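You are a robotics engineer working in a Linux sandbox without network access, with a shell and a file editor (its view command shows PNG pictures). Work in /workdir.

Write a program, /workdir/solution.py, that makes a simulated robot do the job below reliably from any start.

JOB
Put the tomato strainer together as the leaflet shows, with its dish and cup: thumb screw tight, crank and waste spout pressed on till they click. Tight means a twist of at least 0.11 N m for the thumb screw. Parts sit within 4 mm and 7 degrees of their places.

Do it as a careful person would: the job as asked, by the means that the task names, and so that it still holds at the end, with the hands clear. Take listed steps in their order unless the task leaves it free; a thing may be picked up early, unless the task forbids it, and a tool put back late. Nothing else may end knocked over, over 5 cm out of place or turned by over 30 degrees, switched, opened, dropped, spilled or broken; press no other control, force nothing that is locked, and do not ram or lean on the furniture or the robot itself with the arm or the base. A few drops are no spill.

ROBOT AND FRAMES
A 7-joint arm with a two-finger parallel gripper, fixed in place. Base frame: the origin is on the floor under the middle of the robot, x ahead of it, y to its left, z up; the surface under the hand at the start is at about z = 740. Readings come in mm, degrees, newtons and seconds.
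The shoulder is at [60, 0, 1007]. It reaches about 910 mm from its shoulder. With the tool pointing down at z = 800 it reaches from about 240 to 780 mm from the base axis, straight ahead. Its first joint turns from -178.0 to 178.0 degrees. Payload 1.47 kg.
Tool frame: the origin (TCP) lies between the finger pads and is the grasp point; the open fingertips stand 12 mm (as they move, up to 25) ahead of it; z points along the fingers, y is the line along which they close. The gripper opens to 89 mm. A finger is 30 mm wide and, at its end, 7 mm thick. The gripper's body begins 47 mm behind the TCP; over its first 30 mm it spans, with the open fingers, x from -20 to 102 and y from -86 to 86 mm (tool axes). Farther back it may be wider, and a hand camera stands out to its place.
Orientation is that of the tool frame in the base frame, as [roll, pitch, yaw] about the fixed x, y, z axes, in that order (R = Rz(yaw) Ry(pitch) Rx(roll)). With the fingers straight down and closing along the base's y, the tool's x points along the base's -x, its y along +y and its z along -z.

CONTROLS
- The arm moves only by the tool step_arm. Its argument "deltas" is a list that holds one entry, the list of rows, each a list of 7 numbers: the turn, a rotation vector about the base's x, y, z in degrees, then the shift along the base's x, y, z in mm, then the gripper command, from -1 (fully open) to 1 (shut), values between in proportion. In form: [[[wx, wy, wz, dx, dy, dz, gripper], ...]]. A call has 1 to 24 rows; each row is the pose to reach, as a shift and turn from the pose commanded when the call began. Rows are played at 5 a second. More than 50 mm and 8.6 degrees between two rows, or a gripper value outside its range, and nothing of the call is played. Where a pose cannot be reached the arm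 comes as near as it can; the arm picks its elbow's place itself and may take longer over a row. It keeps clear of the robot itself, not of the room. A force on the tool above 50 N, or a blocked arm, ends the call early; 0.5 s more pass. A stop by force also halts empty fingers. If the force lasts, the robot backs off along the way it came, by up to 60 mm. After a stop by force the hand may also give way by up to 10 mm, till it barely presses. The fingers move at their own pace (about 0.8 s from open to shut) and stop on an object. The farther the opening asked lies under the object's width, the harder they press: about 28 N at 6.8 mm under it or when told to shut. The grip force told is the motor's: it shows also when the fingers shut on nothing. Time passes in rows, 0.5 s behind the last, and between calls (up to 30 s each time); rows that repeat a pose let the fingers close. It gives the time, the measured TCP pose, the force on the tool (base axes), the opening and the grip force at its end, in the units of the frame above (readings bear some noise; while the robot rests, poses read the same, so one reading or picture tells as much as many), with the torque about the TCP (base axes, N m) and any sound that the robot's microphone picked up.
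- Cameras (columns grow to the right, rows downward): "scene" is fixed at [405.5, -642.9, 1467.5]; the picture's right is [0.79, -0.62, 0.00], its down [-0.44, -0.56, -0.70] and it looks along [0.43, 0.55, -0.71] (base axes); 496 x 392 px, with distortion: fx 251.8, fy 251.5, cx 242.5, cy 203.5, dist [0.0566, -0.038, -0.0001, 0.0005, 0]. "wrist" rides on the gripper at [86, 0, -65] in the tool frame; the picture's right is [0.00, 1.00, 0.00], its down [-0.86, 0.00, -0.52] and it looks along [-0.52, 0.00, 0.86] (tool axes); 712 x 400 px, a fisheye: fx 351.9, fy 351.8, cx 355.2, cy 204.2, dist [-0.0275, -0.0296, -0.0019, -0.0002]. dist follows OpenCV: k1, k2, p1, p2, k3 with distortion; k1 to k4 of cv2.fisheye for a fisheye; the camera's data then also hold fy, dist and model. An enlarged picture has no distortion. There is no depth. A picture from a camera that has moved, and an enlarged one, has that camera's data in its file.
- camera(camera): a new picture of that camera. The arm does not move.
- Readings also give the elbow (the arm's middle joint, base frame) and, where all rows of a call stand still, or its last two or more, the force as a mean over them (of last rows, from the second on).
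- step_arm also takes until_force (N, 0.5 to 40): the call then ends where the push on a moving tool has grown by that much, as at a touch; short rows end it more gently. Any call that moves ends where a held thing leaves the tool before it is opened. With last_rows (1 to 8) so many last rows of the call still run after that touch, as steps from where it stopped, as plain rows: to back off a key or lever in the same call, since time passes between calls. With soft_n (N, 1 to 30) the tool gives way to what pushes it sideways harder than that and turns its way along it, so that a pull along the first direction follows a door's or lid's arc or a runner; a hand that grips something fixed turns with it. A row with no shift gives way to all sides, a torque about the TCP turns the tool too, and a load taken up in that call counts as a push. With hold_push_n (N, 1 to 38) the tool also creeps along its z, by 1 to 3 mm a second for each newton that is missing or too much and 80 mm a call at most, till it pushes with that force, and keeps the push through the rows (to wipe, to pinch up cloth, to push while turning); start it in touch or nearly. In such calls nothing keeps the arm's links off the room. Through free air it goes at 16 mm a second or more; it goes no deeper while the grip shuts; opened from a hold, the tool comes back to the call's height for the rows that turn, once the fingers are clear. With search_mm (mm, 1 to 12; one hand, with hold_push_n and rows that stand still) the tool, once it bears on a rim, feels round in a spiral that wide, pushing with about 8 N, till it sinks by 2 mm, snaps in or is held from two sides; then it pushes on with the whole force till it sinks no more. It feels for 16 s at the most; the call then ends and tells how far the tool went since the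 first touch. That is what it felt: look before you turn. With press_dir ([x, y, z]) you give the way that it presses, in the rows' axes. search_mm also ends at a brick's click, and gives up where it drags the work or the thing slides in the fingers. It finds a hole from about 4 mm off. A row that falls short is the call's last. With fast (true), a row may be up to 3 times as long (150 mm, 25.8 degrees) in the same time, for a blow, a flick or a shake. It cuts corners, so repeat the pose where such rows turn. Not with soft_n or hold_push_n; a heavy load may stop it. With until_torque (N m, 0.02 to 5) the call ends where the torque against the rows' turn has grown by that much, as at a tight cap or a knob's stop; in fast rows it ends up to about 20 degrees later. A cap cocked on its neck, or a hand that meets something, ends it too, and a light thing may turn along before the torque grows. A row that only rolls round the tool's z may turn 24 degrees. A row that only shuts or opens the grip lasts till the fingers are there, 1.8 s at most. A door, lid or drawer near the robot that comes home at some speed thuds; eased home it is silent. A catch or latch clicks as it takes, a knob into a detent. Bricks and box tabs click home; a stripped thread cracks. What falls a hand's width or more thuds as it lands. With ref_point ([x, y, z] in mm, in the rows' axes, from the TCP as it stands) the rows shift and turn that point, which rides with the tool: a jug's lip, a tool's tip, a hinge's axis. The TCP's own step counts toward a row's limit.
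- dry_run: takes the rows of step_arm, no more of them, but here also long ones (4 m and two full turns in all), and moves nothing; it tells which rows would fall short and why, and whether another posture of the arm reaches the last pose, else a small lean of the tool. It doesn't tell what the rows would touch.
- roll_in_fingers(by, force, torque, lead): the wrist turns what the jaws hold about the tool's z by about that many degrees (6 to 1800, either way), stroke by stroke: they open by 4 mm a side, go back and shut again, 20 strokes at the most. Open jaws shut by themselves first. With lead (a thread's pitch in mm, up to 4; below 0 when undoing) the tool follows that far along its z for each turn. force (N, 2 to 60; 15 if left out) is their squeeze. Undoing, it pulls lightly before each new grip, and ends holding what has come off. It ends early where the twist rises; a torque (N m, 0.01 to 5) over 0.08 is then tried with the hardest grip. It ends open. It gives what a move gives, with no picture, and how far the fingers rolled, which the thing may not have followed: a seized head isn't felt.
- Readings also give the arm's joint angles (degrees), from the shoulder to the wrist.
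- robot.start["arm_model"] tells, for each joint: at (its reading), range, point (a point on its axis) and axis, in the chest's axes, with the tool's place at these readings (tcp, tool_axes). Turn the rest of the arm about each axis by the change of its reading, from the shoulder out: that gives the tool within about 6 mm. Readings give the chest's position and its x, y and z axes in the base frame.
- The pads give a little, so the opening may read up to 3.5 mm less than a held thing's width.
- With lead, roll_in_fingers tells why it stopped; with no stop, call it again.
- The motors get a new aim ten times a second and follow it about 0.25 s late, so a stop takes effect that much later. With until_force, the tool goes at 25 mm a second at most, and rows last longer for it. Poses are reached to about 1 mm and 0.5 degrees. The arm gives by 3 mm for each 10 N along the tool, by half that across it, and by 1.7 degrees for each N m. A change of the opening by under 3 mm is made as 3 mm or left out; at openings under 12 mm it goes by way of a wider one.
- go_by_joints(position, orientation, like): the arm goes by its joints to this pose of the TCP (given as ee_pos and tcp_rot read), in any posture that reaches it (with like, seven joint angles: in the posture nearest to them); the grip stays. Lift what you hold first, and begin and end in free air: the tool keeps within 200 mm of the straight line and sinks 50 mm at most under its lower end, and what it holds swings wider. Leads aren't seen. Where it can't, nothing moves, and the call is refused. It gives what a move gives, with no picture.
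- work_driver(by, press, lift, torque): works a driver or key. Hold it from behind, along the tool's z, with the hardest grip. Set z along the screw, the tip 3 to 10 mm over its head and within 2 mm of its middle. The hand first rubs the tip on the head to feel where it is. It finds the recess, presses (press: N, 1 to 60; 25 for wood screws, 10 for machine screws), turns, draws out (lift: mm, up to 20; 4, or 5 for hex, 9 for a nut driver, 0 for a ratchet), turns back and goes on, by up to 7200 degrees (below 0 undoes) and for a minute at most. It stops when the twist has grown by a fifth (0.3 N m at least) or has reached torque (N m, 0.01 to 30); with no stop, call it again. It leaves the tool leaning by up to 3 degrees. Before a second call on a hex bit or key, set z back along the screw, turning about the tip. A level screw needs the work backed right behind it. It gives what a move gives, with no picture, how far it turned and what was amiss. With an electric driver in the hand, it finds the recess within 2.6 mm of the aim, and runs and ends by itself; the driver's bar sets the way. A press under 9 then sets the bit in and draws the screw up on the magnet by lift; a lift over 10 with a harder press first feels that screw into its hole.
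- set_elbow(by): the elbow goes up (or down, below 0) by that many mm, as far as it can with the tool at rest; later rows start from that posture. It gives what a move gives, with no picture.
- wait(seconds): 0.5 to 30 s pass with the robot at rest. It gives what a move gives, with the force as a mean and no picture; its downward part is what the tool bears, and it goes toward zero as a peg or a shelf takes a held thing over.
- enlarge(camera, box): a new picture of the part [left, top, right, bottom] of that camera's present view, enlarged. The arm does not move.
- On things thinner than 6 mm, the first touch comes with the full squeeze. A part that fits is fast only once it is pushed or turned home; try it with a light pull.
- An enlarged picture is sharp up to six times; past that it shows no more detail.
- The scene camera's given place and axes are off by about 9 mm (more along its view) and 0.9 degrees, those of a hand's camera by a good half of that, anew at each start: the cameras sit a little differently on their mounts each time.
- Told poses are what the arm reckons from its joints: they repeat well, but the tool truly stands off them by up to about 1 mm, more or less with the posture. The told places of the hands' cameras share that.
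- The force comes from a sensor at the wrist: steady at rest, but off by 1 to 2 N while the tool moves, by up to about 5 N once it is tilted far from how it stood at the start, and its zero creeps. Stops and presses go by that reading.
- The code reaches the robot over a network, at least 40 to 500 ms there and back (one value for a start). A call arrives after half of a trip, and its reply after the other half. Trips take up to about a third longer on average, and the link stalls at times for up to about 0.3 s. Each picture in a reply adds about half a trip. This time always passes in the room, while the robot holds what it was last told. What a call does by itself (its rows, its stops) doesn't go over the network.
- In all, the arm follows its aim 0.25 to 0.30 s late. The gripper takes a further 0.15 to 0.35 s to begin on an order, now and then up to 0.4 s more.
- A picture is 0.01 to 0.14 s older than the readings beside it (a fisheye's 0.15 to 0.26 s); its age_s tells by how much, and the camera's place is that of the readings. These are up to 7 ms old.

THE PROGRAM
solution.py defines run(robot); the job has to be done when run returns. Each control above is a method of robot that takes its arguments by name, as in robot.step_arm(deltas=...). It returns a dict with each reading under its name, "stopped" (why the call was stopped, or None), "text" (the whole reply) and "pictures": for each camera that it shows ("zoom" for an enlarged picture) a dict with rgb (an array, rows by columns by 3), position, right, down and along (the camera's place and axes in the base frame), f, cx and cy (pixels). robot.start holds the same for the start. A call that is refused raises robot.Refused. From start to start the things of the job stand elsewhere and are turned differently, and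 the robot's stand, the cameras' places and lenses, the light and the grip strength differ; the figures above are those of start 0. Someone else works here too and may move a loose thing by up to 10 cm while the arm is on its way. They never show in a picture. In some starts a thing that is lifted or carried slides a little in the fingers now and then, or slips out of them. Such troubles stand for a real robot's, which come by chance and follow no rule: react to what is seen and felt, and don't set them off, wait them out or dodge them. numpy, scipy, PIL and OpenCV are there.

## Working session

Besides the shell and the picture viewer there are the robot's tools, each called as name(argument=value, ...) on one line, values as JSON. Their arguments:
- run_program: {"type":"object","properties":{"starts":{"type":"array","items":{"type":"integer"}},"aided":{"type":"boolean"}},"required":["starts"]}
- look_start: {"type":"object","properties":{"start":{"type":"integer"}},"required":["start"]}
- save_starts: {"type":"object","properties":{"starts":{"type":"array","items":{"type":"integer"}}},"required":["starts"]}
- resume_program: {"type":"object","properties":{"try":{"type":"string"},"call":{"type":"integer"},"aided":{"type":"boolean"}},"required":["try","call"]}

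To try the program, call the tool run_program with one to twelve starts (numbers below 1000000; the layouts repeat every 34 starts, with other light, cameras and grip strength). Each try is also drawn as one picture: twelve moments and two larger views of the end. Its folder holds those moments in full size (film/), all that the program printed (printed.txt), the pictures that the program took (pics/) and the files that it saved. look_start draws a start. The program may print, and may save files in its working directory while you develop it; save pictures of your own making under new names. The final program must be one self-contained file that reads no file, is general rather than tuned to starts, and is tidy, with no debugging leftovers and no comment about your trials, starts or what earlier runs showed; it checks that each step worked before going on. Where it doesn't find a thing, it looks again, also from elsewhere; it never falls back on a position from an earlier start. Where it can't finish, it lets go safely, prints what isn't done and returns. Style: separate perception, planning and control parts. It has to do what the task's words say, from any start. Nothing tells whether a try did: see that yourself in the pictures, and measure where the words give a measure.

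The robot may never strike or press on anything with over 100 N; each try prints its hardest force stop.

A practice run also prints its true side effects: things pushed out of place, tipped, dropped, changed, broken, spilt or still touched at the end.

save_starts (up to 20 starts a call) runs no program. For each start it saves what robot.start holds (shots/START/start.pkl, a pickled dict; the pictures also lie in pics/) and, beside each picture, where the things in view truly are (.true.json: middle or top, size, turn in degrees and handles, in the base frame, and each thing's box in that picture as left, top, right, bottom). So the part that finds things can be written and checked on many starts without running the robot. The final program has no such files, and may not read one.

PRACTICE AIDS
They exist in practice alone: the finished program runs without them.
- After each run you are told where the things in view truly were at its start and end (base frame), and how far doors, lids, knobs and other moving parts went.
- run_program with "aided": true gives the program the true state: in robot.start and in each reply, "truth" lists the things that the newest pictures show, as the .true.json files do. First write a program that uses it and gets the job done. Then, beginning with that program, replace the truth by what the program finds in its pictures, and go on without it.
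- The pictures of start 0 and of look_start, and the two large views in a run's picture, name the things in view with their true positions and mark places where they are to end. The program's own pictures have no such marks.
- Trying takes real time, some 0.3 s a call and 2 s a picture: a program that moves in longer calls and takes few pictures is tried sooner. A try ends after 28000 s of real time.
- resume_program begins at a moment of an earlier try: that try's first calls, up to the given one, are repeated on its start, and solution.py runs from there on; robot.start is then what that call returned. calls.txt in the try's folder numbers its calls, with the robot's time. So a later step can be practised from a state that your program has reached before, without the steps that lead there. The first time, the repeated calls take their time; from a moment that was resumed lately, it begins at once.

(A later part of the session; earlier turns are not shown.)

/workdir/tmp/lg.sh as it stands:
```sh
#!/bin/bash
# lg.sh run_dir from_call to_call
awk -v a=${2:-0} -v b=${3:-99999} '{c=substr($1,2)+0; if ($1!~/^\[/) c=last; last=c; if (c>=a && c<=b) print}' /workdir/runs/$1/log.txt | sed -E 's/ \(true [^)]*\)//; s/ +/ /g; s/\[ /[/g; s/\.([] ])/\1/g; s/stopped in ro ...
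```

```bash
cd /workdir && cat src/40_arm.py src/45_eyes.py src/50_hand.py
```

```text
# =============================================================================
# Control: the arm
# =============================================================================

class Arm:
    """Moves the tool, and keeps the newest readings and what has been heard."""
    ROWS = 24

    def __init__(self, robot):
        self.robot, self.reading = robot, robot.start
        self.opening = FULL_OPENING
        self.heard = ''

    def note(self, reply):
        self.reading = reply
        self.heard += ' '.join(line for line in reply['text'].splitlines() if 'heard' in line)
        return reply['stopped']

    @property
    def tool(self):
        axes = Rotation.from_euler('xyz', self.reading['tcp_rot'], degrees=True).as_matrix()
        return pose(self.reading['ee_pos'], axes)

    @property
    def joints(self):
        return np.array(self.reading['joint angles'], float)

    @property
    def gap(self):
        return float(self.reading['finger_gap'])

    @property
    def force(self):
        return np.array(self.reading['ft_force'], float)

    @property
    def is_holding(self):
        return self.gap > 1.2 and self.reading['finger_force'] > 1.2

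    @property
    def heard_click(self):
        return 'snap' in self.heard or 'click' in self.heard

    def rest(self, seconds=0.5):
        self.note(self.robot.wait(seconds=seconds))

    def follow(self, poses, **options):
        """Goes through the poses, five a second.  Returns why it stopped early, or None."""
        command = float(np.clip(1 - 2 * self.opening / FULL_OPENING, -1, 1))
        before = self.force
        for first in range(0, len(poses), self.ROWS):
            if norm(self.force - before) > options.get('until_force', np.inf):
                return 'the push has grown'
            start = self.tool
            rows = [[*rotvec(T[:3, :3] @ start[:3, :3].T), *(T[:3, 3] - start[:3, 3]), command]
                    for T in poses[first:first + self.ROWS]]
            stopped = self.note(self.robot.step_arm(deltas=[np.round(rows, 4).tolist()], **options))
            if stopped:
                return stopped
        return None

    def move(self, *targets, stride=30.0, **options):
        return self.follow(path_through([self.tool, *targets], stride), **options)

    def shift(self, shift, stride=20.0, **options):
        return self.move(shifted(self.tool, shift), stride=stride, **options)

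    def settle(self, *targets):
        """Goes to a near pose as exactly as the arm can, and comes to rest."""
        return self.follow(path_through([self.tool, *targets], 15) + [targets[-1]] * 2)

    def swing(self, target, joints):
        return self.note(self.robot.go_by_joints(position=target[:3, 3].tolist(),
                                                 orientation=roll_pitch_yaw(target[:3, :3]), like=joints.tolist()))

    def grip(self, opening):
        self.opening = opening
        if self.follow([self.tool] * 3):
            self.follow([self.tool] * 3)

    def roll(self, degrees, torque, pitch):
        """Screws in what lies between the fingers.  Returns why it stopped, or None; it ends open."""
        stopped = self.note(self.robot.roll_in_fingers(by=degrees, force=15, torque=torque, lead=pitch))
        self.opening = max(self.gap, 36)
        return stopped


# =============================================================================
# Control: the hand's camera
# =============================================================================

class Eyes:
    """Takes pictures with the hand's camera."""
    FIELD = (75, 0), (635, 400)  # the part of the fisheye's picture that enlarges well

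    def __init__(self, arm, room):
        self.arm, self.room = arm, room
        self.lens = arm.robot.start['pictures']['wrist']
        told = pose(self.lens['position'], axes_from(self.lens['along'], self.lens['right']))
        self.told_mount = self.mount = inverse(arm.tool) @ told
        self.tone = None

    def lens_here(self):
        return View(self.lens, self.arm.tool, self.mount)

    def sees(self, points):
        pixels = self.lens_here().project(points)
        return np.all(pixels == np.clip(pixels, *self.FIELD), axis=1).mean() > 0.8

    def view(self, picture):
        axes = axes_from(picture['along'], picture['right']) @ self.told_mount[:3, :3].T
        tool = pose(self.arm.tool[:3, 3], axes)
        return View(picture, tool, self.mount, [(hand_shape(self.arm.gap), tool)])

    def tell_colours(self, views):
        if self.tone is None:
            self.tone = table_tone(views)
        for view in views:
            view.colours = colour_map(view, self.tone, view.covers[0][0])
        return views

    def wide(self):
        self.arm.rest()
        return self.view(self.arm.robot.camera(camera='wrist')['pictures']['wrist'])

    def close(self, name, points, margin=14.0):
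        """An enlarged picture of some points of a thing, with a margin (mm) round them."""
        self.arm.rest()
        lens = self.lens_here()
        pixels = np.clip(lens.project(points), *self.FIELD)
        half = np.maximum(np.ptp(pixels, axis=0) / 2 + margin * lens.scale_at(points.mean(0)), 60)
        middle = (pixels.min(0) + pixels.max(0)) / 2
        box = np.clip([middle - half, middle + half], *self.FIELD).round().astype(int).ravel().tolist()
        view = self.view(self.arm.robot.enlarge(camera='wrist', box=box)['pictures']['zoom'])
        things = {other: T for other, T in self.room.places.items() if other in SEATS or other == 'stand'}
        if self.room.load:
            things[self.room.load[0]] = view.tool @ self.room.load[1]
        sample = points[::len(points) // 150 + 1]
        view.covers += [(SHAPES[other], T) for other, T in things.items()
                        if other != name and SHAPES[other].hides(T, sample, view.eye).any()]
        return view


# =============================================================================
# Control: getting about, and finding things
# =============================================================================

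class Mishap(Exception):
    """Something went wrong that another try may put right."""


class Missing(Mishap):
    """A part isn't where it was thought to be; last is that pose."""

    def __init__(self, what, last):
        super().__init__(what)
        self.last = last


class Slipped(Missing):
    """A part has left the fingers."""


class Hemmed(Mishap):
    """A part can't be gripped as long as another lies where it does."""

    def __init__(self, name, other):
        super().__init__(f'the {other} keeps the hand from the {name}')
        self.other = other


class Scout:
    """Takes the hand about the table, and keeps the room's places true."""
    SURVEY = ((600, -280), (550, -30), (640, 200), (560, 460))
    FARTHER = ((430, 130), (760, 330), (480, 620), (430, -330), (740, -60), (720, 560), (640, -470))
    FIXTURES = ('stand', 'leaflet', 'rest', 'block')
    BY_SIZE = ('hopper', 'dish', 'cup', 'auger', 'screen', 'plunger', 'spout', 'crank', 'bushing', 'screw')
    AGREED = 0.47

    def __init__(self, arm, room):
        self.arm, self.room = arm, room
        self.eyes, self.planner = Eyes(arm, room), Planner(room)
        self.chance = np.random.default_rng(0)

    def check_load(self):
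        if self.room.load and not self.arm.is_holding:
            name, held = self.room.load
            self.room.load = None
            raise Slipped(f'the {name} slipped out of the fingers', self.arm.tool @ held)

    def go(self, goal):
        """Goes to a tool pose by a clear way; with a load, if it can, by straight lines."""
        arm, room = self.arm, self.room
        if goal is None or best_posture(goal) is None:
            raise Mishap('no pose of the hand is in reach and clear')
        if not room.load and abs(arm.gap - arm.opening) > 4:
            arm.grip(arm.opening)
        manners = (Router.line, Router.curve, Router.swing)[::1 if room.load else -1]
        for strain, manner in product((45, 60, np.inf), manners):
            legs = Router(room, arm.tool, arm.joints, goal, arm.gap, self.chance).way(manner, strain)
            with suppress(arm.robot.Refused):
                if legs and all(self.go_along(*leg) for leg in legs):
                    return
        raise Mishap('the arm finds no way')

    def go_along(self, poses, joints, by_joints):
        """Goes one leg of a way.  Returns whether the arm has arrived as foreseen."""
        arm, target = self.arm, poses[-1]
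        stopped = arm.swing(target, joints) if by_joints else arm.move(*poses)
        self.check_load()
        if stopped:
            raise Mishap(f'the arm was stopped on its way: {stopped}')
        return is_near(arm.tool, target, 6, 4) and np.abs(arm.joints - joints).max() < 30

    def face(self, target, distance, facing=None, lean=31.0):
        self.go(self.planner.vantage(self.eyes.mount, target, distance, facing, lean))

    def overlook(self, spot, distance=460):
        self.face(np.array([*spot[:2], TABLE]), distance, facing=heading(spot) / 3)
        return self.eyes.wide()

    def survey(self):
        """Finds the stand, the parts and the things that are in the way."""
        places = self.room.places
        views = []
        for count, spot in enumerate(self.SURVEY + self.FARTHER, 1):
            views.append(self.overlook(spot))
            if count >= len(self.SURVEY):
                self.spot_all(('stand',), self.eyes.tell_colours(views))
            if 'stand' in places:
                break
        else:
            raise Mishap('the strainer\'s stand is not to be seen')
        self.spot_all(self.FIXTURES[1:] + ('hopper', 'dish', 'cup', 'plunger'), views)
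        self.calibrate()
        for view in views:
            view.camera = view.tool @ self.eyes.mount
        self.room.table = table_outline(views)
        self.spot_all(self.FIXTURES[1:] + self.BY_SIZE, views)

    def spot_all(self, names, views):
        """Notes the rough places of things that lie as they were laid out."""
        for name in names:
            found = Search(name, views, self.room.places).candidates(
                attitudes(name)[:1], lambda point: name in self.FIXTURES or (
                    self.room.is_over('rest', point, 10) if name in CRADLED else self.room.may_lie_at(point)))
            if found and found[0][0] > 0.1:
                self.room.places[name] = found[0][1]
                if name in CRADLED:
                    self.lay_along_rest(name)

    def lay_along_rest(self, name):
        """A cradled part lies along the drying rest, the way round that it goes in."""
        places = self.room.places
        along = places['rest'][:3, 0]
        along = along * np.sign(along @ (places['stand'] @ SEATS[name].home)[:3, 2])
        places[name] = turned(places[name], Z * (heading(along) - heading(places[name][:3, 2])), self.room.centre(name))

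    def calibrate(self):
        """Measures the stand's place, and the camera's seat on the hand, from several sides."""
        stand, views, seen = self.room.places['stand'], [], []
        ahead = heading(stand[:3, 1])
        for target, distance, facing, lean in (((-10, 0, 110), 260, 90, 10), ((20, 0, 120), 230, 0, 0),
                                               ((90, 0, 30), 400, 0, 31), ((30, 0, 120), 260, 0, 55),
                                               ((50, 0, 110), 250, -90, 0)):
            self.face(apply(stand, target), distance, ahead + facing, lean)
            points = STAND.points if distance > 300 else STAND.points[STAND.points[:, 0] < 100]
            view = self.eyes.close('stand', apply(stand, points))
            rough = Search('stand', self.eyes.tell_colours([view]), {}).climb(stand)[1]
            seen.append(fit_pose(STAND, rough, [view], (6, 6, 6, 1, 1, 2), reaches=(6, 4, 2, 1)))
            views.append(view)
        self.room.places['stand'], self.eyes.mount = fit_stand_and_mount(seen, self.eyes.mount, views)

    def stand_from_here(self, near):
        """The stand's pose as this posture of the arm has it, seen round a point."""
        stand = self.room.places['stand']
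        points = apply(stand, part_skin('stand'))
        distances = np.linalg.norm(points - near, axis=1)
        view = self.eyes.close('stand', points[distances < distances.min() + 70])
        T = fit_pose(STAND, stand, [view], (0.8, 0.8, 0.8, 0.03, 0.03, 0.05), pose(near), reaches=(2, 1, 0.6))
        return T if agreement(STAND, T, [view]) > 0.55 else stand

    def sees(self, name):
        return self.eyes.sees(apply(self.room.places[name], SHAPES[name].points))

    def picture_of(self, name, place=None):
        place = self.room.places[name] if place is None else place
        return self.eyes.close(name, apply(place, SHAPES[name].points))

    def inspect(self, name):
        """Measures the place of a loose part that is in view."""
        view = self.picture_of(name)
        quality, T = sight_lying(name, self.room.places[name], [view])
        if quality < self.AGREED + 0.15:
            rough = Search(name, self.eyes.tell_colours([view]), self.room.places).climb(self.room.places[name])[1]
            quality, T = best_first([(quality, T), sight_lying(name, rough, [view])])[0]
        if quality < self.AGREED:
            raise Missing(f'the {name} is not where it was', self.room.places[name])
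        self.room.places[name] = T

    def inspect_load(self):
        """Measures how the part sits in the fingers.  Returns how well the picture agrees, or 0 if it doesn't."""
        name, held = self.room.load
        view = self.picture_of(name, self.arm.tool @ held)
        self.check_load()
        quality, held = sight_held(name, held, view)
        if quality < self.AGREED:
            return 0.0
        self.room.load = name, held
        return quality

    def search(self, name, last, likely):
        """Looks for a lost part: at some likely poses, then round the last one, then all over the table."""
        room, near = self.room, apply(last, SHAPES[name].centre)
        self.arm.opening = FULL_OPENING
        self.arm.rest(1.5)
        if likely and self.confirm(name, likely[0], likely):
            return
        for spot in [near] + sorted(self.SURVEY + self.FARTHER, key=lambda spot: norm(near[:2] - spot)):
            with suppress(Mishap):
                search = Search(name, self.eyes.tell_colours([self.overlook(spot, 400)]), room.places)
                tried = []
                for score, T in search.candidates(attitudes(name), room.may_lie_at):
                    centre = apply(T, SHAPES[name].centre)
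                    if score > 0.15 and len(tried) < 2 and all(norm(centre - other) > 50 for other in tried):
                        tried.append(centre)
                        if self.confirm(name, T, likely):
                            return
        raise Mishap(f'the {name} is not to be seen')

    def confirm(self, name, rough, likely):
        """Looks at a place from three sides, and notes the part's pose if it is there."""
        shape, views = SHAPES[name], []
        centre = apply(rough, shape.centre)
        with self.room.supposing(name, rough):
            for side in (-90, 0, 90):
                with suppress(Mishap):
                    self.face(centre, 150 + 1.3 * shape.radius, heading(centre) + side, 0)
                    views.append(self.eyes.close(name, apply(rough, shape.points), margin=30))
        if views:
            search = Search(name, self.eyes.tell_colours(views), self.room.places)
            quality, T = sight_anyhow(name, search.guesses_round(rough, attitudes(name)) + likely, views)
            if quality > self.AGREED + 0.1:
                self.room.places[name] = T
        return name in self.room.places
```

```bash
cd /workdir && cat src/32_room.py src/33_route.py src/35_plan.py
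```

```text
# =============================================================================
# Planning: keeping clear of things
# =============================================================================

OBSTACLES = {**SHAPES,
             'rest': Shape(Block('wood', (-277.5, -32, 0), (277.5, 32, 10)),
                           Block('wood', (-277.5, -26, 0), (277.5, 26, 45))),
             'block': Shape(SHAPES['block'].solids[0]),
             'leaflet': Shape(*(Block('pale', (-210, -30 * (side < 0), 0), (210, 30 * (side > 0), 282),
                                      pose((0, -96.5 * side, 0), rot(X * -20 * side))) for side in (-1, 1)))}

# What has to be free about the stand: where the crank swings, and where auger and screen come in.
WORK_SPACE = Shape(rod('pale', (88, -158), (88, -65), place=BARREL), rod('pale', (45, MOUTH_X), (45, 400), place=BARREL))


@lru_cache(None)
def part_skin(name):
    return SHAPES[name].skin(9)


class Room:
    """Where things are, and what the hand holds: (name, pose in the tool frame) or None."""
    FAR, MARGIN, FOREARM_RADIUS = 40.0, 25.0, 65.0

    def __init__(self):
        self.places = {}
        self.load = None
        self.table = None

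    @contextmanager
    def supposing(self, name, place):
        """The room as it would be with a thing at that place, or without it."""
        places = self.places
        self.places = {other: T for other, T in {**places, name: place}.items() if T is not None}
        try:
            yield
        finally:
            self.places = places

    def centre(self, name):
        return apply(self.places[name], SHAPES[name].centre)

    def is_over(self, name, point, margin=0.0):
        """Whether the point lies over a thing's outline."""
        if name not in self.places:
            return False
        local, points = apply(inverse(self.places[name]), point)[:2], SHAPES[name].points[:, :2]
        return bool(np.all((local > points.min(0) - margin) & (local < points.max(0) + margin)))

    def may_lie_at(self, point):
        return not self.is_over('leaflet', point) and (self.table is None or self.from_table_edge(point) > -30)

    def from_table_edge(self, point):
        return cv2.pointPolygonTest(self.table, (float(point[0]), float(point[1])), True)

    def from_work_space(self, points):
        return WORK_SPACE.distance(self.places['stand'], points).min()

    def is_in_the_way(self, name):
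        return name in self.places and self.from_work_space(apply(self.places[name], part_skin(name))) < 0

    def gap(self, points, ignore=(), nearest=FAR):
        """How near the points come to the table or a thing."""
        if 'table' not in ignore:
            nearest = min(nearest, points[:, 2].min() - TABLE)
        for name, T in self.places.items():
            shape = OBSTACLES[name]
            if name in ignore:
                continue
            local = apply(inverse(T), points)
            near = np.all((local > shape.points.min(0) - nearest) & (local < shape.points.max(0) + nearest), axis=1)
            if near.any():
                nearest = min(nearest, shape.distance(T, points[near]).min())
        return nearest

    def hand_points(self, tool, opening, loaded=True):
        points = hand_skin(round(opening))
        if self.load and loaded:
            points = np.vstack([points, apply(self.load[1], part_skin(self.load[0]))])
        return apply(tool, points)

    def clearance(self, tool, opening, joints=None, ignore=(), loaded=True):
        """How near the arm, the hand and its load come to anything; minus infinity out of reach."""
        joints = best_posture(tool) if joints is None else joints
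        if joints is None:
            return -np.inf
        elbow, wrist = elbow_and_wrist(joints)
        forearm = self.gap(np.linspace(elbow[0], wrist[0], 8), ignore, self.FAR + self.FOREARM_RADIUS)
        return min(self.gap(self.hand_points(tool, opening, loaded), ignore), forearm - self.FOREARM_RADIUS)


class Router:
    """Finds a clear way of the hand to a goal: the cheapest chain of legs between stations strewn round both ends.

    A leg is (the poses to go through, the joint angles at the last, whether the joints lead).  It is
    a line, a curve such as evenly turning joints would draw, or a swing of the joints themselves.
    """
    STOP_COST, HEADROOM = 150.0, 150.0

    def __init__(self, room, start, joints, goal, opening, chance):
        self.room, self.opening, self.joints = room, opening, joints
        self.stations = [start, goal, *self.strewn(start, goal, chance)]
        self.spots = np.array([coordinates(T) for T in self.stations])
        gaps = np.array([room.clearance(start, opening, joints), room.clearance(goal, opening)])
        self.least = np.minimum(gaps - 1, 0.7 * gaps)
        self.posture = lru_cache(None)(self.posture)

    def height(self, tool):
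        return self.room.hand_points(tool, self.opening)[:, 2].min() - TABLE

    def strewn(self, start, goal, chance):
        """Poses over both ends, along the way that the joints would take, and at random in between."""
        steps = [0 * Z] + [60 * bearing(turn) for turn in range(0, 360, 90)]
        for end, lift, step in product((start, goal), (30, 65, 110, 160, 230), steps):
            yield shifted(end, Z * lift + step)
        for joints, lift in product(np.linspace(self.joints, best_posture(goal), 6)[1:-1], (0, 70, 150)):
            yield shifted(tool_pose(joints), Z * lift)
        a, b = coordinates(start), coordinates(goal)
        for count in range(130):
            position = a[:3] + chance.uniform(-0.1, 1.1) * (b - a)[:3] + chance.normal(0, 100, 3)
            turn = a[3:] + np.clip(chance.uniform(-0.3, 1.3), 0, 1) * (b - a)[3:]
            lean = turn[:2] + chance.normal(0, 22, 2) * (count % 4 == 0)
            T = pose(position, rot((*lean, 0)) @ tool_axes(turn[2]))
            yield shifted(T, Z * (Room.MARGIN + 3 + 300 * chance.uniform() ** (2 if self.room.load else 1) - self.height(T)))

    def hazard(self, tool):
        """The empty hand does well to pass over all loose parts; a load, to stay low and well over the table."""
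        if not self.room.load:
            return 1 + 3 * np.clip((self.HEADROOM - self.height(tool)) / 60, 0, 1)
        name, held = self.room.load
        points = apply(tool @ held, SHAPES[name].points)
        fall = max(points[:, 2].min() - TABLE, 0)
        return 1 + fall / 100 + 6 * fall / max(self.room.from_table_edge(points.mean(0)) + 10, 5)

    def is_clear(self, tool, joints):
        """Whether a pose keeps the margin, which narrows to the ends."""
        far = np.linalg.norm((self.spots[:2] - coordinates(tool)) * AS_LENGTH, axis=1)
        margin = min(Room.MARGIN, *(self.least + 0.12 * np.maximum(far - 25, 0)))
        return joints is not None and tool[2, 2] < 0.5 and self.room.clearance(tool, self.opening, joints) >= margin

    def posture(self, station):
        joints = best_posture(self.stations[station])
        return joints if self.is_clear(self.stations[station], joints) else None

    def tracked(self, joints, poses):
        """The leg through the poses, as a list; None if it isn't clear or the arm can't follow it."""
        steps = []
        for T in path_through([tool_pose(joints), *poses], 20, 6):
            joints = followed(joints, T)
            if joints is None:
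                return None
            steps.append((T, joints))
        return [(poses, joints, False)] if all(self.is_clear(*step) for step in coarse_first(steps)) else None

    def line(self, joints, station):
        return self.tracked(joints, [self.stations[station]])

    def curve(self, joints, station):
        poses = [tool_pose(angles) for angles in evenly(joints, self.posture(station))[1:-1:2]]
        return self.tracked(joints, poses + [self.stations[station]])

    def swing(self, joints, station):
        """Legs that are each as direct as the robot wants them; None if the way isn't clear."""
        steps = [(tool_pose(angles), angles) for angles in evenly(joints, self.posture(station))]
        if not all(self.is_clear(*step) for step in coarse_first(steps[1:-1])):
            return None
        return [([steps[i][0]], steps[i][1], True) for i in breaks_in(np.array([T[:3, 3] for T, _ in steps]))]

    def way(self, manner, strain):
        """A list of legs in that manner, or None.  strain: how much more awkward than need be the arm may arrive."""
        hazards = np.array([self.hazard(T) for T in self.stations])
        lengths = np.linalg.norm((self.spots[:, None] - self.spots) * AS_LENGTH, axis=2)
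        costs = lengths * (hazards[:, None] + hazards) / 2 + self.STOP_COST
        limit = awkwardness(best_posture(self.stations[1])) + strain

        @lru_cache(None)
        def legs(chain):
            """The legs along a chain of stations; its first link that fails is struck off."""
            before = legs(chain[:-1]) if len(chain) > 2 else []
            if before is None:
                return None
            a, b = chain[-2:]
            is_step = min(a, b) < 2 and is_near(self.stations[a], self.stations[b], 240, 30)
            more = (Router.line if is_step else manner)(self, before[-1][1] if before else self.joints, b)
            if more is None or (b == 1 and awkwardness(more[-1][1]) > limit):
                costs[a, b] = np.inf
                return None
            return before + more

        for _ in range(700):
            chain = cheapest_chain(costs)
            blocked = [station for station in chain[1:] if self.posture(station) is None]
            costs[:, blocked] = np.inf
            if not chain or (not blocked and legs(chain)):
                return legs(chain) if chain else None
        return None


# =============================================================================
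# Planning: where to look from, how to take a part and how to put it down
# =============================================================================

HOVER = 60.0


def cheapest(candidates, surcharge, least=0.0):
    """The best (cost, item) among (cost, item) pairs, given a surcharge that is slow to reckon and seldom under least."""
    best = np.inf, None
    for cost, item in sorted(candidates, key=itemgetter(0)):
        if cost + least >= best[0]:
            break
        best = min(best, (cost + surcharge(item), item), key=itemgetter(0))
    return best


def spun(T, direction, count):
    """T turned about its own z in equal steps, from where that direction of it points most nearly down."""
    down = -T[2, :3]
    first = heading(down) - heading(direction) if count > 2 and min(norm(down[:2]), norm(direction[:2])) > 0.2 else 0
    return [T @ pose(axes=rot(Z * (first + step * 360 / count))) for step in range(count)]


def bother(tool, near=None):
    """A first guess at how unhandy a tool pose is; with near, also how far it is from that pose."""
    lean, facing = lean_and_facing(tool)
    cost = 0.15 * norm(lean) + 0.06 * abs(wrapped(facing - heading(tool[:3, 3]))) + (np.inf if norm(lean) > 95 else 0)
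    if near is not None:
        cost += 0.6 * turn_between(tool, near) + 0.2 * norm((tool - near)[:2, 3])
    return cost


def comes_from_above(tool):
    return tool[2, 2] < -0.3 and abs(tool[2, 1]) < 0.6


def over_table(tool, opening):
    """How much more room than it needs the hand has over the table."""
    return apply(tool, hand_skin(round(opening)))[:, 2].min() - TABLE - 0.8


def ways_to_lay(name, grip, opening):
    """Costs and poses in which the hand, at that pose in a part's frame, can leave the part on or just over the table."""
    ways = []
    for rank, tilt in enumerate(TILTS[name]):
        T = spun(resting(name, tilt), grip[:3, 2], 4 if SHAPES[name].round and tilt % 180 else 1)[0]
        lift = max(0.2 - over_table(T @ grip, opening), 0)
        if comes_from_above(T @ grip) and lift < 10:
            ways.append((110 * rank + 0.3 * angle_between((T @ grip)[:3, 2], -Z) + 12 * lift, shifted(T, Z * lift)))
    return ways


def above(out):
    """From where a part is lined up with its seat to where it arrives: a level way in is begun from above."""
    return Z * 45 * (1 - abs(out[2]))


class Planner:
    """Chooses tool poses that the arm reaches at ease and that keep the hand clear."""
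    REGRIP = 150.0

    def __init__(self, room):
        self.room = room
        self.seat_costs = {}
        self.failed_grasps = []
        self.layings = Counter()
        self.kept_free = []  # points that the hand has to get at, from the robot's side

    def trouble(self, tools, opening, ignore=(), least=1.0, bend=38.0):
        """What it costs to be at all these tool poses; infinite if one is out of reach or not clear.

        least: the gap that the hand has to keep; bend: how far the elbow has to stay bent.
        """
        strain, gap = 0.0, np.inf
        for tool in tools:
            joints = best_posture(tool) if over_table(tool, opening) > 0 else None
            if joints is None or joints[3] < bend:
                return np.inf
            strain = max(strain, awkwardness(joints)[0])
            gap = min(gap, self.room.clearance(tool, opening, joints, ('table', *ignore), loaded=False))
            if gap < least:
                return np.inf
        return 0.6 * strain + 2 * max(7 - gap, 0)

    def vantage(self, mount, target, distance, facing=None, lean=31.0):
        """A tool pose whose camera looks at the target from about that far, facing and lean; or None."""
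        facing = heading(target) if facing is None else facing
        wanted = tool_axes(facing, lean)
        others = [tool_axes(facing + turn, tip, towards)
                  for turn in (0, 25, -25, 50, -50, 90, -90, 135, -135)
                  for tip in (0, 15, 30, 45, 60, 75) for towards in (None, heading(target))]
        candidates = []
        for R, more in product([wanted] + others, (0, 50, 110)):
            ray = R @ mount[:3, :3] @ rot(X * 8)[:, 2]
            tool = pose(target - (distance + more) * ray - R @ mount[:3, 3], R)
            candidates.append((0.5 * turn_between(R, wanted) + 0.25 * more, tool))
        return cheapest(candidates, lambda tool: 0.3 * self.trouble([tool], FULL_OPENING, least=Room.MARGIN + 5))[1]

    def seating(self, name, held, home, opening, near=None, **limits):
        """The cost and the tool pose that put a part, held so, at its home."""
        seat, grip = SEATS[name], inverse(held)
        out = self.room.places['stand'][:3, :3] @ seat.out
        tools = [T @ grip for T in spun(home, grip[:3, 2], 2 if name == 'dish' else 24)
                 if name != 'crank' or T[2, 0] < 0.6]  # a crank that points steeply up would stay up
        shifts = (0 * Z, Z * HOVER, out * seat.lead / 2, out * seat.lead + above(out))
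        return cheapest([(bother(tool, near), tool) for tool in tools], lambda tool: self.trouble(
            [shifted(tool, shift) for shift in shifts], opening, (name,), **limits))

    def onward(self, name, grip, home):
        """What it costs to seat a part with this grip, with some room for a part that sits a little askew."""
        if grip not in self.seat_costs:
            self.seat_costs[grip] = (np.inf if grip.makeshift else
                                     self.seating(name, inverse(grip.tool), home, grip.release, least=2, bend=44)[0])
        return self.seat_costs[grip]

    def straightening(self, home):
        """The tool pose with the open fingers on either side of the hanging crank's handle; or None."""
        out = heading(home[:3, 2])
        tools = [pose(apply(home, (68, 0, 58)), rot(bearing(out) * -roll) @ tool_axes(out + turn, tip, out))
                 @ pose(Z * (6 - fingertip(24)))
                 for turn, tip, roll in product((0, 180), (-30, -15, 0, 15), (0, 10, 20))]
        return cheapest([(bother(tool), tool) for tool in tools],
                        lambda tool: self.trouble([tool, shifted(tool, Z * 45), shifted(tool, Z * 90)], 60, ('crank',), 5))[1]

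    def grasp(self, name, place, home, near=None, regrip=True):
        """The cost and the (grip, tool pose) to take a part for its home, or else to lay it out anew."""
        is_cradled = self.room.is_over('rest', apply(place, SHAPES[name].centre), 5)
        ignore = ('rest',) if is_cradled else ()

        def surcharge(item):
            grip, tool = item
            if self.seat_costs.get(grip) == np.inf and not regrip:
                return np.inf
            cost = self.trouble([shifted(tool, Z * lift) for lift in (0, HOVER, 15, 35)], grip.opening, ignore, bend=36)
            cost += 40 * sum(is_near(tool, failed, 15, 18) for failed in self.failed_grasps)
            if cost == np.inf or self.onward(name, grip, home) < np.inf:
                return cost + self.seat_costs.get(grip, 0)
            ways = ways_to_lay(name, grip.tool, grip.opening) if regrip else []
            return cost + self.REGRIP * (1 + self.layings[name]) + min((way[0] for way in ways), default=np.inf)

        candidates = [(grip, T @ grip.tool) for grip in GRIPS[name]
                      for T in spun(place, grip.approach, {'dish': 2, 'crank': 1}.get(name, 24))]
        with self.room.supposing(name, place):
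            return cheapest([(grip.cost + bother(tool, near) + 90 * abs(tool[2, 1]), (grip, tool))
                             for grip, tool in candidates
                             if comes_from_above(tool) and not (is_cradled and abs(tool[2, 1]) > 0.3)], surcharge)

    def hindrance(self, name, home, loose):
        """The nearest of some loose parts without which a part could be gripped; or None."""
        room = self.room
        for far, other in sorted((norm(room.centre(other) - room.centre(name)), other) for other in loose):
            with room.supposing(other, None):
                if far < 300 and self.grasp(name, room.places[name], home)[1]:
                    return other
        return None

    def room_at(self, name, points, enough):
        """How much room a part at these points leaves to other things, to the work and to the table's edge."""
        room = self.room
        lanes = [np.linalg.norm((points - point * share)[:, :2], axis=1).min() - 110
                 for point in self.kept_free for share in (0.7, 0.85, 1)]
        return min(room.gap(points, ('table', name), enough), room.from_work_space(points) + 10,
                   min(room.from_table_edge(point) for point in points) - 50, *lanes)

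    def free_spots(self, name, radius, near):
        """Costs and points of the table with room for a part's radius and for the hand; a few, well apart."""
        spots, picked = [], []
        for x, y in product(range(0, 900, 25), range(-800, 900, 25)):
            spot, far, wanted = np.array([x, y, TABLE + 8]), np.hypot(x, y), radius + 60
            if 380 < far < 830 and self.room.from_table_edge(spot) > 0:
                free = self.room_at(name, np.array([spot, spot + Z * 60]), wanted)
                if free > radius + 18:
                    spots.append((0.04 * abs(far - 560) + 0.15 * max(far - 720, 0) + 0.1 * norm(spot - near)
                                  + 0.7 * (wanted - free), spot))
        for cost, spot in sorted(spots, key=itemgetter(0)):
            if len(picked) < 6 and all(norm(spot - other) > 90 for _, other in picked):
                picked.append((cost, spot))
        return picked

    def laying(self, name, held, near, home, opening):
        """The tool pose that lays a part, held so, on the table where it is handy; or None."""
        grip, shape, candidates = inverse(held), SHAPES[name], []
        self.layings[name] += 1
        for unhandy, way in ways_to_lay(name, grip, opening):
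            centre = apply(way, shape.centre)
            radius = np.linalg.norm((apply(way, shape.points) - centre)[:, :2], axis=1).max()
            for (cost, spot), yaw in product(self.free_spots(name, min(radius, 60), near), range(0, 360, 30)):
                T = shifted(turned(way, Z * yaw, centre), (spot - centre) * (1, 1, 0))
                candidates.append((cost + unhandy + 3 * bother(T @ grip), T))
        easiest = min(2 * self.REGRIP, *(other.cost + self.onward(name, other, home) for other in GRIPS[name]))

        def surcharge(T):
            if self.room_at(name, apply(T, part_skin(name)), 15) < 15:
                return np.inf
            cost = self.trouble([shifted(T @ grip, Z * lift) for lift in (0, HOVER)], opening, (name,))
            return cost if cost == np.inf else cost + min(self.grasp(name, T, home, regrip=False)[0], 2 * self.REGRIP)

        T = cheapest(candidates, surcharge, least=easiest + 40)[1]
        return None if T is None else T @ grip
```

```bash
cd /workdir && W=200 tmp/lg.sh 032_start4 | tail -70; cat tmp/devlog.py | head -120; ls runs/029_start13/*.state
```

```text
[350 853s] seated screen q=0.88 offsets [2.2 0.6 3.8] in stand [52.2 -0.1 105.2] err [0.4 -1 -0.1]
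[350 853s] grasp screen cost 16 #0 [620 104 855] lean 4>90 face -90
[355 860s] lying screen q=0.80 moved [-0.1 0.4 -0.2] 0deg err [0.3 -0.6 -0.4]
[355 860s] grasp screen cost 16 #0 [620 105 855] lean 4>90 face -90
[358 868s] took screen gap 36.9 25.8
[360 870s] held screen q=0.83 gap 36.9 change [-0 -0.3 0.4 -0 0.1 -0.5] err [-0 -0.6 0.2]
[362 871s] stand from here [0 -0 -0]
[364 875s] PRINT levelled F [0.7 0 -2 ]
[365 877s] SHORT [620 112 859] lean 0>44 face -91 got [620 107 858] lean 0>-1 face -91 [15 26 -4 101 2 53 100] clock: 876.6 ee_pos: [620.3, 107.2, 858.4] tcp_rot: [-179.9, 0.0, -90.9] ft_force: [0.0, 
[366 878s] PRINT push: moved -0.4 F [0.1 -6.2 -0.4] False out -0.0
[367 880s] SHORT [620 99 858] lean 0>-1 face -91 got [619 105 858] lean 0>-1 face -91 [14 25 -4 102 2 53 100] clock: 880.3 ee_pos: [619.4, 105.2, 858.5] tcp_rot: [-179.9, 0.0, -90.6] ft_force: [0.4, 1
[368 882s] PRINT pull: moved 3.0 F [0.7 0.2 -1.8] False out 3.0
[370 884s] PRINT pull2: moved 4.5 F [0.2 -0.1 -1.5] False out 7.5
[372 888s] PRINT push: moved -7.2 F [-0.5 -4.4 -1 ] False out 0.3
[383 906s] seated screen q=0.87 offsets [1.6 0.4 3.7] in stand [51.6 0.3 105.6] err [0.7 -0.4 0.3]
[387 912s] PRINT Not done: dish, cup, auger, screen, screw, bushing, crank, spout, hopper, plunger.
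[387 912s] END cpu 3


# ---------------------------------------------------------------- dev logging
import pickle as _pk, time as _tm, traceback as _tb, os as _os
np.set_printoptions(precision=1, suppress=True, linewidth=200)
RESUME = globals().get('RESUME'); STOP_AFTER = globals().get('STOP_AFTER'); ONLY = globals().get('ONLY')
_NM={'pulp dish':'dish','skins cup':'cup','strainer auger':'auger','strainer screen':'screen','shaft bushing':'bushing','strainer hopper':'hopper','strainer plunger':'plunger','thumb screw':'screw','strainer crank':'crank','waste spout':'spout','drying rest':'rest','peg block':'block'}
class _D: calls=0; clock=0.0; truth={}; n=0; job=None; t0=_tm.process_time()
def _six(T): return np.r_[T[:3,3],rotvec(T[:3,:3])]
def _desc(T):
    if T is None: return 'None'
    l,f=lean_and_facing(T); return f'{T[:3,3].round()} lean {norm(l):.0f}>{heading(T[:3,2]):.0f} face {f:.0f}'
_LOG=open('log.txt','w'); _print=print
def _log(*a): _print(f'[{_D.calls} {_D.clock:.0f}s]',*a,file=_LOG,flush=True)
def print(*a):
    _log('PRINT',*a)
    if 'is in its place' not in a[0]: _print(a[0][:60] if 'Traceback' not in a[0] else a[0][-400:])
class _Robot:
    def __init__(s,r): s.r=r; s.start=r.start; s.Refused=r.Refused
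    def __getattr__(s,name):
        def call(**k):
            try: rep=getattr(s.r,name)(**k)
            except s.r.Refused as e:
                _log('REFUSED',name,str(e)[:60],np.array(k.get('position',[])).round(),np.array(k.get('like',[])).round(),'from',_D.job.arm.tool[:3,3].round(),_D.job.arm.joints.round()); raise
            _D.calls+=1; _D.clock=rep.get('clock',_D.clock)
            h=[l for l in rep['text'].splitlines() if 'heard' in l]
            if rep.get('stopped') or h: _log('  ',name,str(rep.get('stopped')).replace('the force on the tool changed by as much as was asked; the commanded pose','force')[:(25 if 'as was asked;' in str(rep.get('stopped')) else 150)],h,'F',np.array(rep.get('ft_force',[0]*3)),'gap',rep.get('finger_gap'))
            tr=rep.get('truth') or []
            if rep.get('pictures'):
                for t in (tr.get('things',[]) if isinstance(tr,dict) else tr):
                    n=_NM.get(t['name'],t['name']); old=_D.truth.get(n); _D.truth[n]=t
                    if old and n!=getattr(_D,'cur',None) and norm(np.array(old['centre'])-t['centre'])>4: _log('   TRUTH moved',n,old['centre'],'->',t['centre'],t['yaw'],t['tilt'])
            return rep
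        return call
def _overlay(v,items,size=480):
    im=v.rgb[:,:,::-1].copy(); s=size/max(v.size); im=cv2.resize(im,None,fx=s,fy=s,interpolation=cv2.INTER_AREA)
    for sh,T in items:
        p,_=sh.edges(T,v.eye,7/v.scale_at(apply(T,sh.centre)))
        for c,pl in v.covers:
            if c is not sh and type(sh) is Shape or c is v.covers[0][0]: p=p[~c.hides(pl,p,v.eye)]
        u=v.project(p)
        for q in (u[v.holds(u)]+0.5)*s-0.5: cv2.circle(im,(int(q[0]*16),int(q[1]*16)),10,(255,0,255),-1,cv2.LINE_AA,4)
    return im
def _save(tag,v,items,size=480):
    cv2.imwrite(f'o{_D.calls:04d}_{tag}.jpg',_overlay(v,items,size),[cv2.IMWRITE_JPEG_QUALITY,88])
def _dump(tag,*x): _pk.dump(x,open(f'd{_D.calls:04d}_{tag}.pkl','wb'))
def _slim(v):
    import copy; w=copy.copy(v); w.__dict__={k:x for k,x in v.__dict__.items() if k not in('lab','colours','rgb','covers')}
    nm={id(s):n for n,s in SHAPES.items()}
    return dict(w.__dict__,png=cv2.imencode('.png',v.rgb)[1],gap=_D.job.arm.gap,covers=[(nm[id(c)],T) for c,T in v.covers[1:]])
def _err(n,T):
    t=_D.truth.get(n); return '' if not t else f"err {apply(T,SHAPES[n].centre)-t['centre']} (true {t['centre']} {t['yaw']}/{t['tilt']})"
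def _wrapf(name,post):
    f=globals()[name]
    def g(*a,**k):
        r=f(*a,**k); post(r,*a,**k); return r
    globals()[name]=g
def _wrapm(cls,name,pre=None,post=None):
    f=getattr(cls,name)
    def g(s,*a,**k):
        if pre: pre(s,*a,**k)
        r=f(s,*a,**k)
        if post: post(r,s,*a,**k)
        return r
    setattr(cls,name,g)
def _p_lying(r,n,guess,views,free=False):
    _log(f'   lying {n} q={r[0]:.2f} moved {(r[1]-guess)[:3,3]} {turn_between(r[1],guess):.0f}deg',_err(n,r[1])); _save('lying_'+n,views[0],[(SHAPES[n],r[1])]); _dump('lying_'+n,guess,[_slim(v) for v in views],r)
def _p_held(r,n,held,view):
    gap=_D.job.arm.gap
    _log(f'   held {n} q={r[0]:.2f} gap {gap} change {_six(r[1]@inverse(held))}',_err(n,view.tool@r[1])); _save('held_'+n,view,[(SHAPES[n],view.tool@r[1])]); _dump('held_'+n,held,[_slim(view)],r)
def _p_seated(r,n,guess,views):
    _log(f'   seated {n} q={r[0]:.2f} offsets {np.array(_D.job.fitter.offsets(n,r[1]))} in stand {_six(inverse(_D.job.room.places["stand"])@r[1])[:3]}',_err(n,r[1])); _save('seated_'+n,views[0],[(SHAPES[n],r[1])]); _dump('seated_'+n,guess,[_slim(v) for v in views],r)
def _p_any(r,n,guesses,views):
    _log(f'   anyhow {n} q={r[0]:.2f} z {r[1][:3,2].round(2).tolist()}',_err(n,r[1])); _dump('any_'+n,guesses,[_slim(v) for v in views],r)
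    for i,v in enumerate(views): _save(f'any{i}_'+n,v,[(SHAPES[n],r[1])])
_wrapf('sight_anyhow',_p_any); _wrapf('sight_lying',_p_lying); _wrapf('sight_held',_p_held); _wrapf('sight_seated',_p_seated)
def _p_cal(r,seen,mount,views):
    _log('   stand',_six(r[0]),'mount',_six(inverse(mount)@r[1]).round(2).tolist(),'agree',[round(float(agreement(STAND,r[0],[v])),2) for v in views])
    for i,v in enumerate(views): _save(f'cal{i}',v,[(STAND,r[0])])
_wrapf('fit_stand_and_mount',_p_cal)
def _p_spot(r,s,names,views):
    if 'screw' in names:
        _log('   table',s.room.table[:,0].min(0),s.room.table[:,0].max(0))
        _log('   spotted',' '.join(f"{n}:"+(f"{norm(s.room.centre(n)-_D.truth[n]['centre']):.0f}" if n in _D.truth else '?') if n in s.room.places else n+':NONE' for n in names))
        for i,v in enumerate(views): _save(f'survey{i}',v,[(SHAPES[n],T) for n,T in s.room.places.items()],712)
        _dump('survey',[_slim(v) for v in views],dict(s.room.places),dict(_D.truth))
_wrapm(Scout,'spot_all',post=_p_spot)
_wrapm(Scout,'stand_from_here',post=lambda r,s,near:_log('   stand from here',apply(r@inverse(s.room.places['stand']),near)-near))
_wrapm(Scout,'search',pre=lambda s,n,last,likely:_log(' search',n,last[:3,3],len(likely)))
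_wrapm(Scout,'confirm',post=lambda r,s,n,T,likely:_log('   confirm',n,T[:3,3],r))
def _p_route(r,s,manner,strain):
    start,goal=s.stations[:2]
    if r is None: _dump('noroute',s.room.places,s.room.load,s.room.table,start,s.joints,goal,s.opening,0); _log('   NO ROUTE',manner.__name__,strain,_desc(start),'->',_desc(goal),s.least.round())
    elif s.room.load: _log('   carry',manner.__name__,' > '.join(f"{apply(T@s.room.load[1],SHAPES[s.room.load[0]].centre).round()[:2]} h{s.height(T):.0f}" for T in [start]+[l[0][-1] for l in r]))
_wrapm(Router,'way',post=_p_route)
def _p_grasp(r,s,n,place,home,near=None,regrip=True):
    if regrip: _log(f'  grasp {n} cost {r[0]:.0f}',*((f'#{GRIPS[n].index(r[1][0])}',_desc(r[1][1])) if r[1] else ()))
_wrapm(Planner,'grasp',post=_p_grasp)
_wrapm(Planner,'laying',post=lambda r,s,n,*a:_log('  laying',n,_desc(r)))
_wrapm(Fitter,'take',post=lambda r,s,n:_log('  took',n,'gap',s.arm.gap,s.arm.reading['finger_force']))
def _p_push(r,s,n,tool):
    _log('  push',n,r,f'short by {(s.arm.tool-tool)[:3,3]@s.way_out(n):.1f}',_desc(tool),'F',s.arm.force,'gap',s.arm.gap,'j',s.arm.joints.round())
_wrapm(Fitter,'push_home',post=_p_push)
_wrapm(Fitter,'tighten_screw',post=lambda r,s,n:_log('  tighten',r))
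_wrapm(Arm,'roll',post=lambda r,s,*a:_log('   roll',[l for l in s.reading['text'].splitlines() if 'roll' in l.lower()][:2],s.tool[:3,3]))
_wrapm(Fitter,'hang_crank',pre=lambda s,n:_log('  hang crank',f"{angle_between(s.room.places['crank'][:3,0],-Z):.1f}"),post=lambda r,s,n:_log('  hung',r,f"{angle_between(s.room.places['crank'][:3,0],-Z):.1f}"))
def _p_persist(s,action,n):
    _D.cur=n; e=s.scout.eyes
    _log('STEP',action.__name__,n,f'cpu {_tm.process_time()-_D.t0:.0f}')
    _pk.dump(dict(lens=e.lens,mount=e.mount,told=e.told_mount,tone=e.tone,table=s.room.table,places=s.room.places,load=s.room.load,grip=GRIPS[s.room.load[0]].index(s.fitter.grip) if s.room.load else None,opening=s.arm.opening,done=s.done,calls=_D.calls,truth=_D.truth),open(f's{_D.calls:04d}_{n}.state','wb'))
    if STOP_AFTER and STOP_AFTER in s.done: raise SystemExit
_wrapm(Job,'persist',pre=_p_persist)
_Job_init=Job.__init__
def _init(s,robot):
    global SEATS
    d=_pk.load(open('/workdir/runs/'+RESUME,'rb')) if RESUME else None
    if d: robot.start=dict(robot.start,pictures={'wrist':d['lens']})
    _Job_init(s,robot); _D.job=s
    if d:
        e=s.scout.eyes; e.mount,e.told_mount,e.tone=d['mount'],d['told'],d['tone']; s.room.places=d['places']; s.room.table=d['table']; s.room.load=d['load']; s.fitter.grip=d.get('grip') is not None and GRIPS[d['load'][0]][d['grip']]; s.arm.opening=d['opening']; _D.calls=d['calls']; _D.truth=d['truth']
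runs/029_start13/s0028_dish.state
runs/029_start13/s0051_cup.state
runs/029_start13/s0073_auger.state
runs/029_start13/s0110_screen.state
runs/029_start13/s0137_plunger.state
runs/029_start13/s0137_screw.state
runs/029_start13/s0218_bushing.state
runs/029_start13/s0241_crank.state
runs/029_start13/s0265_crank.state
runs/029_start13/s0276_spout.state
runs/029_start13/s0308_hopper.state
runs/029_start13/s0332_plunger.state
```

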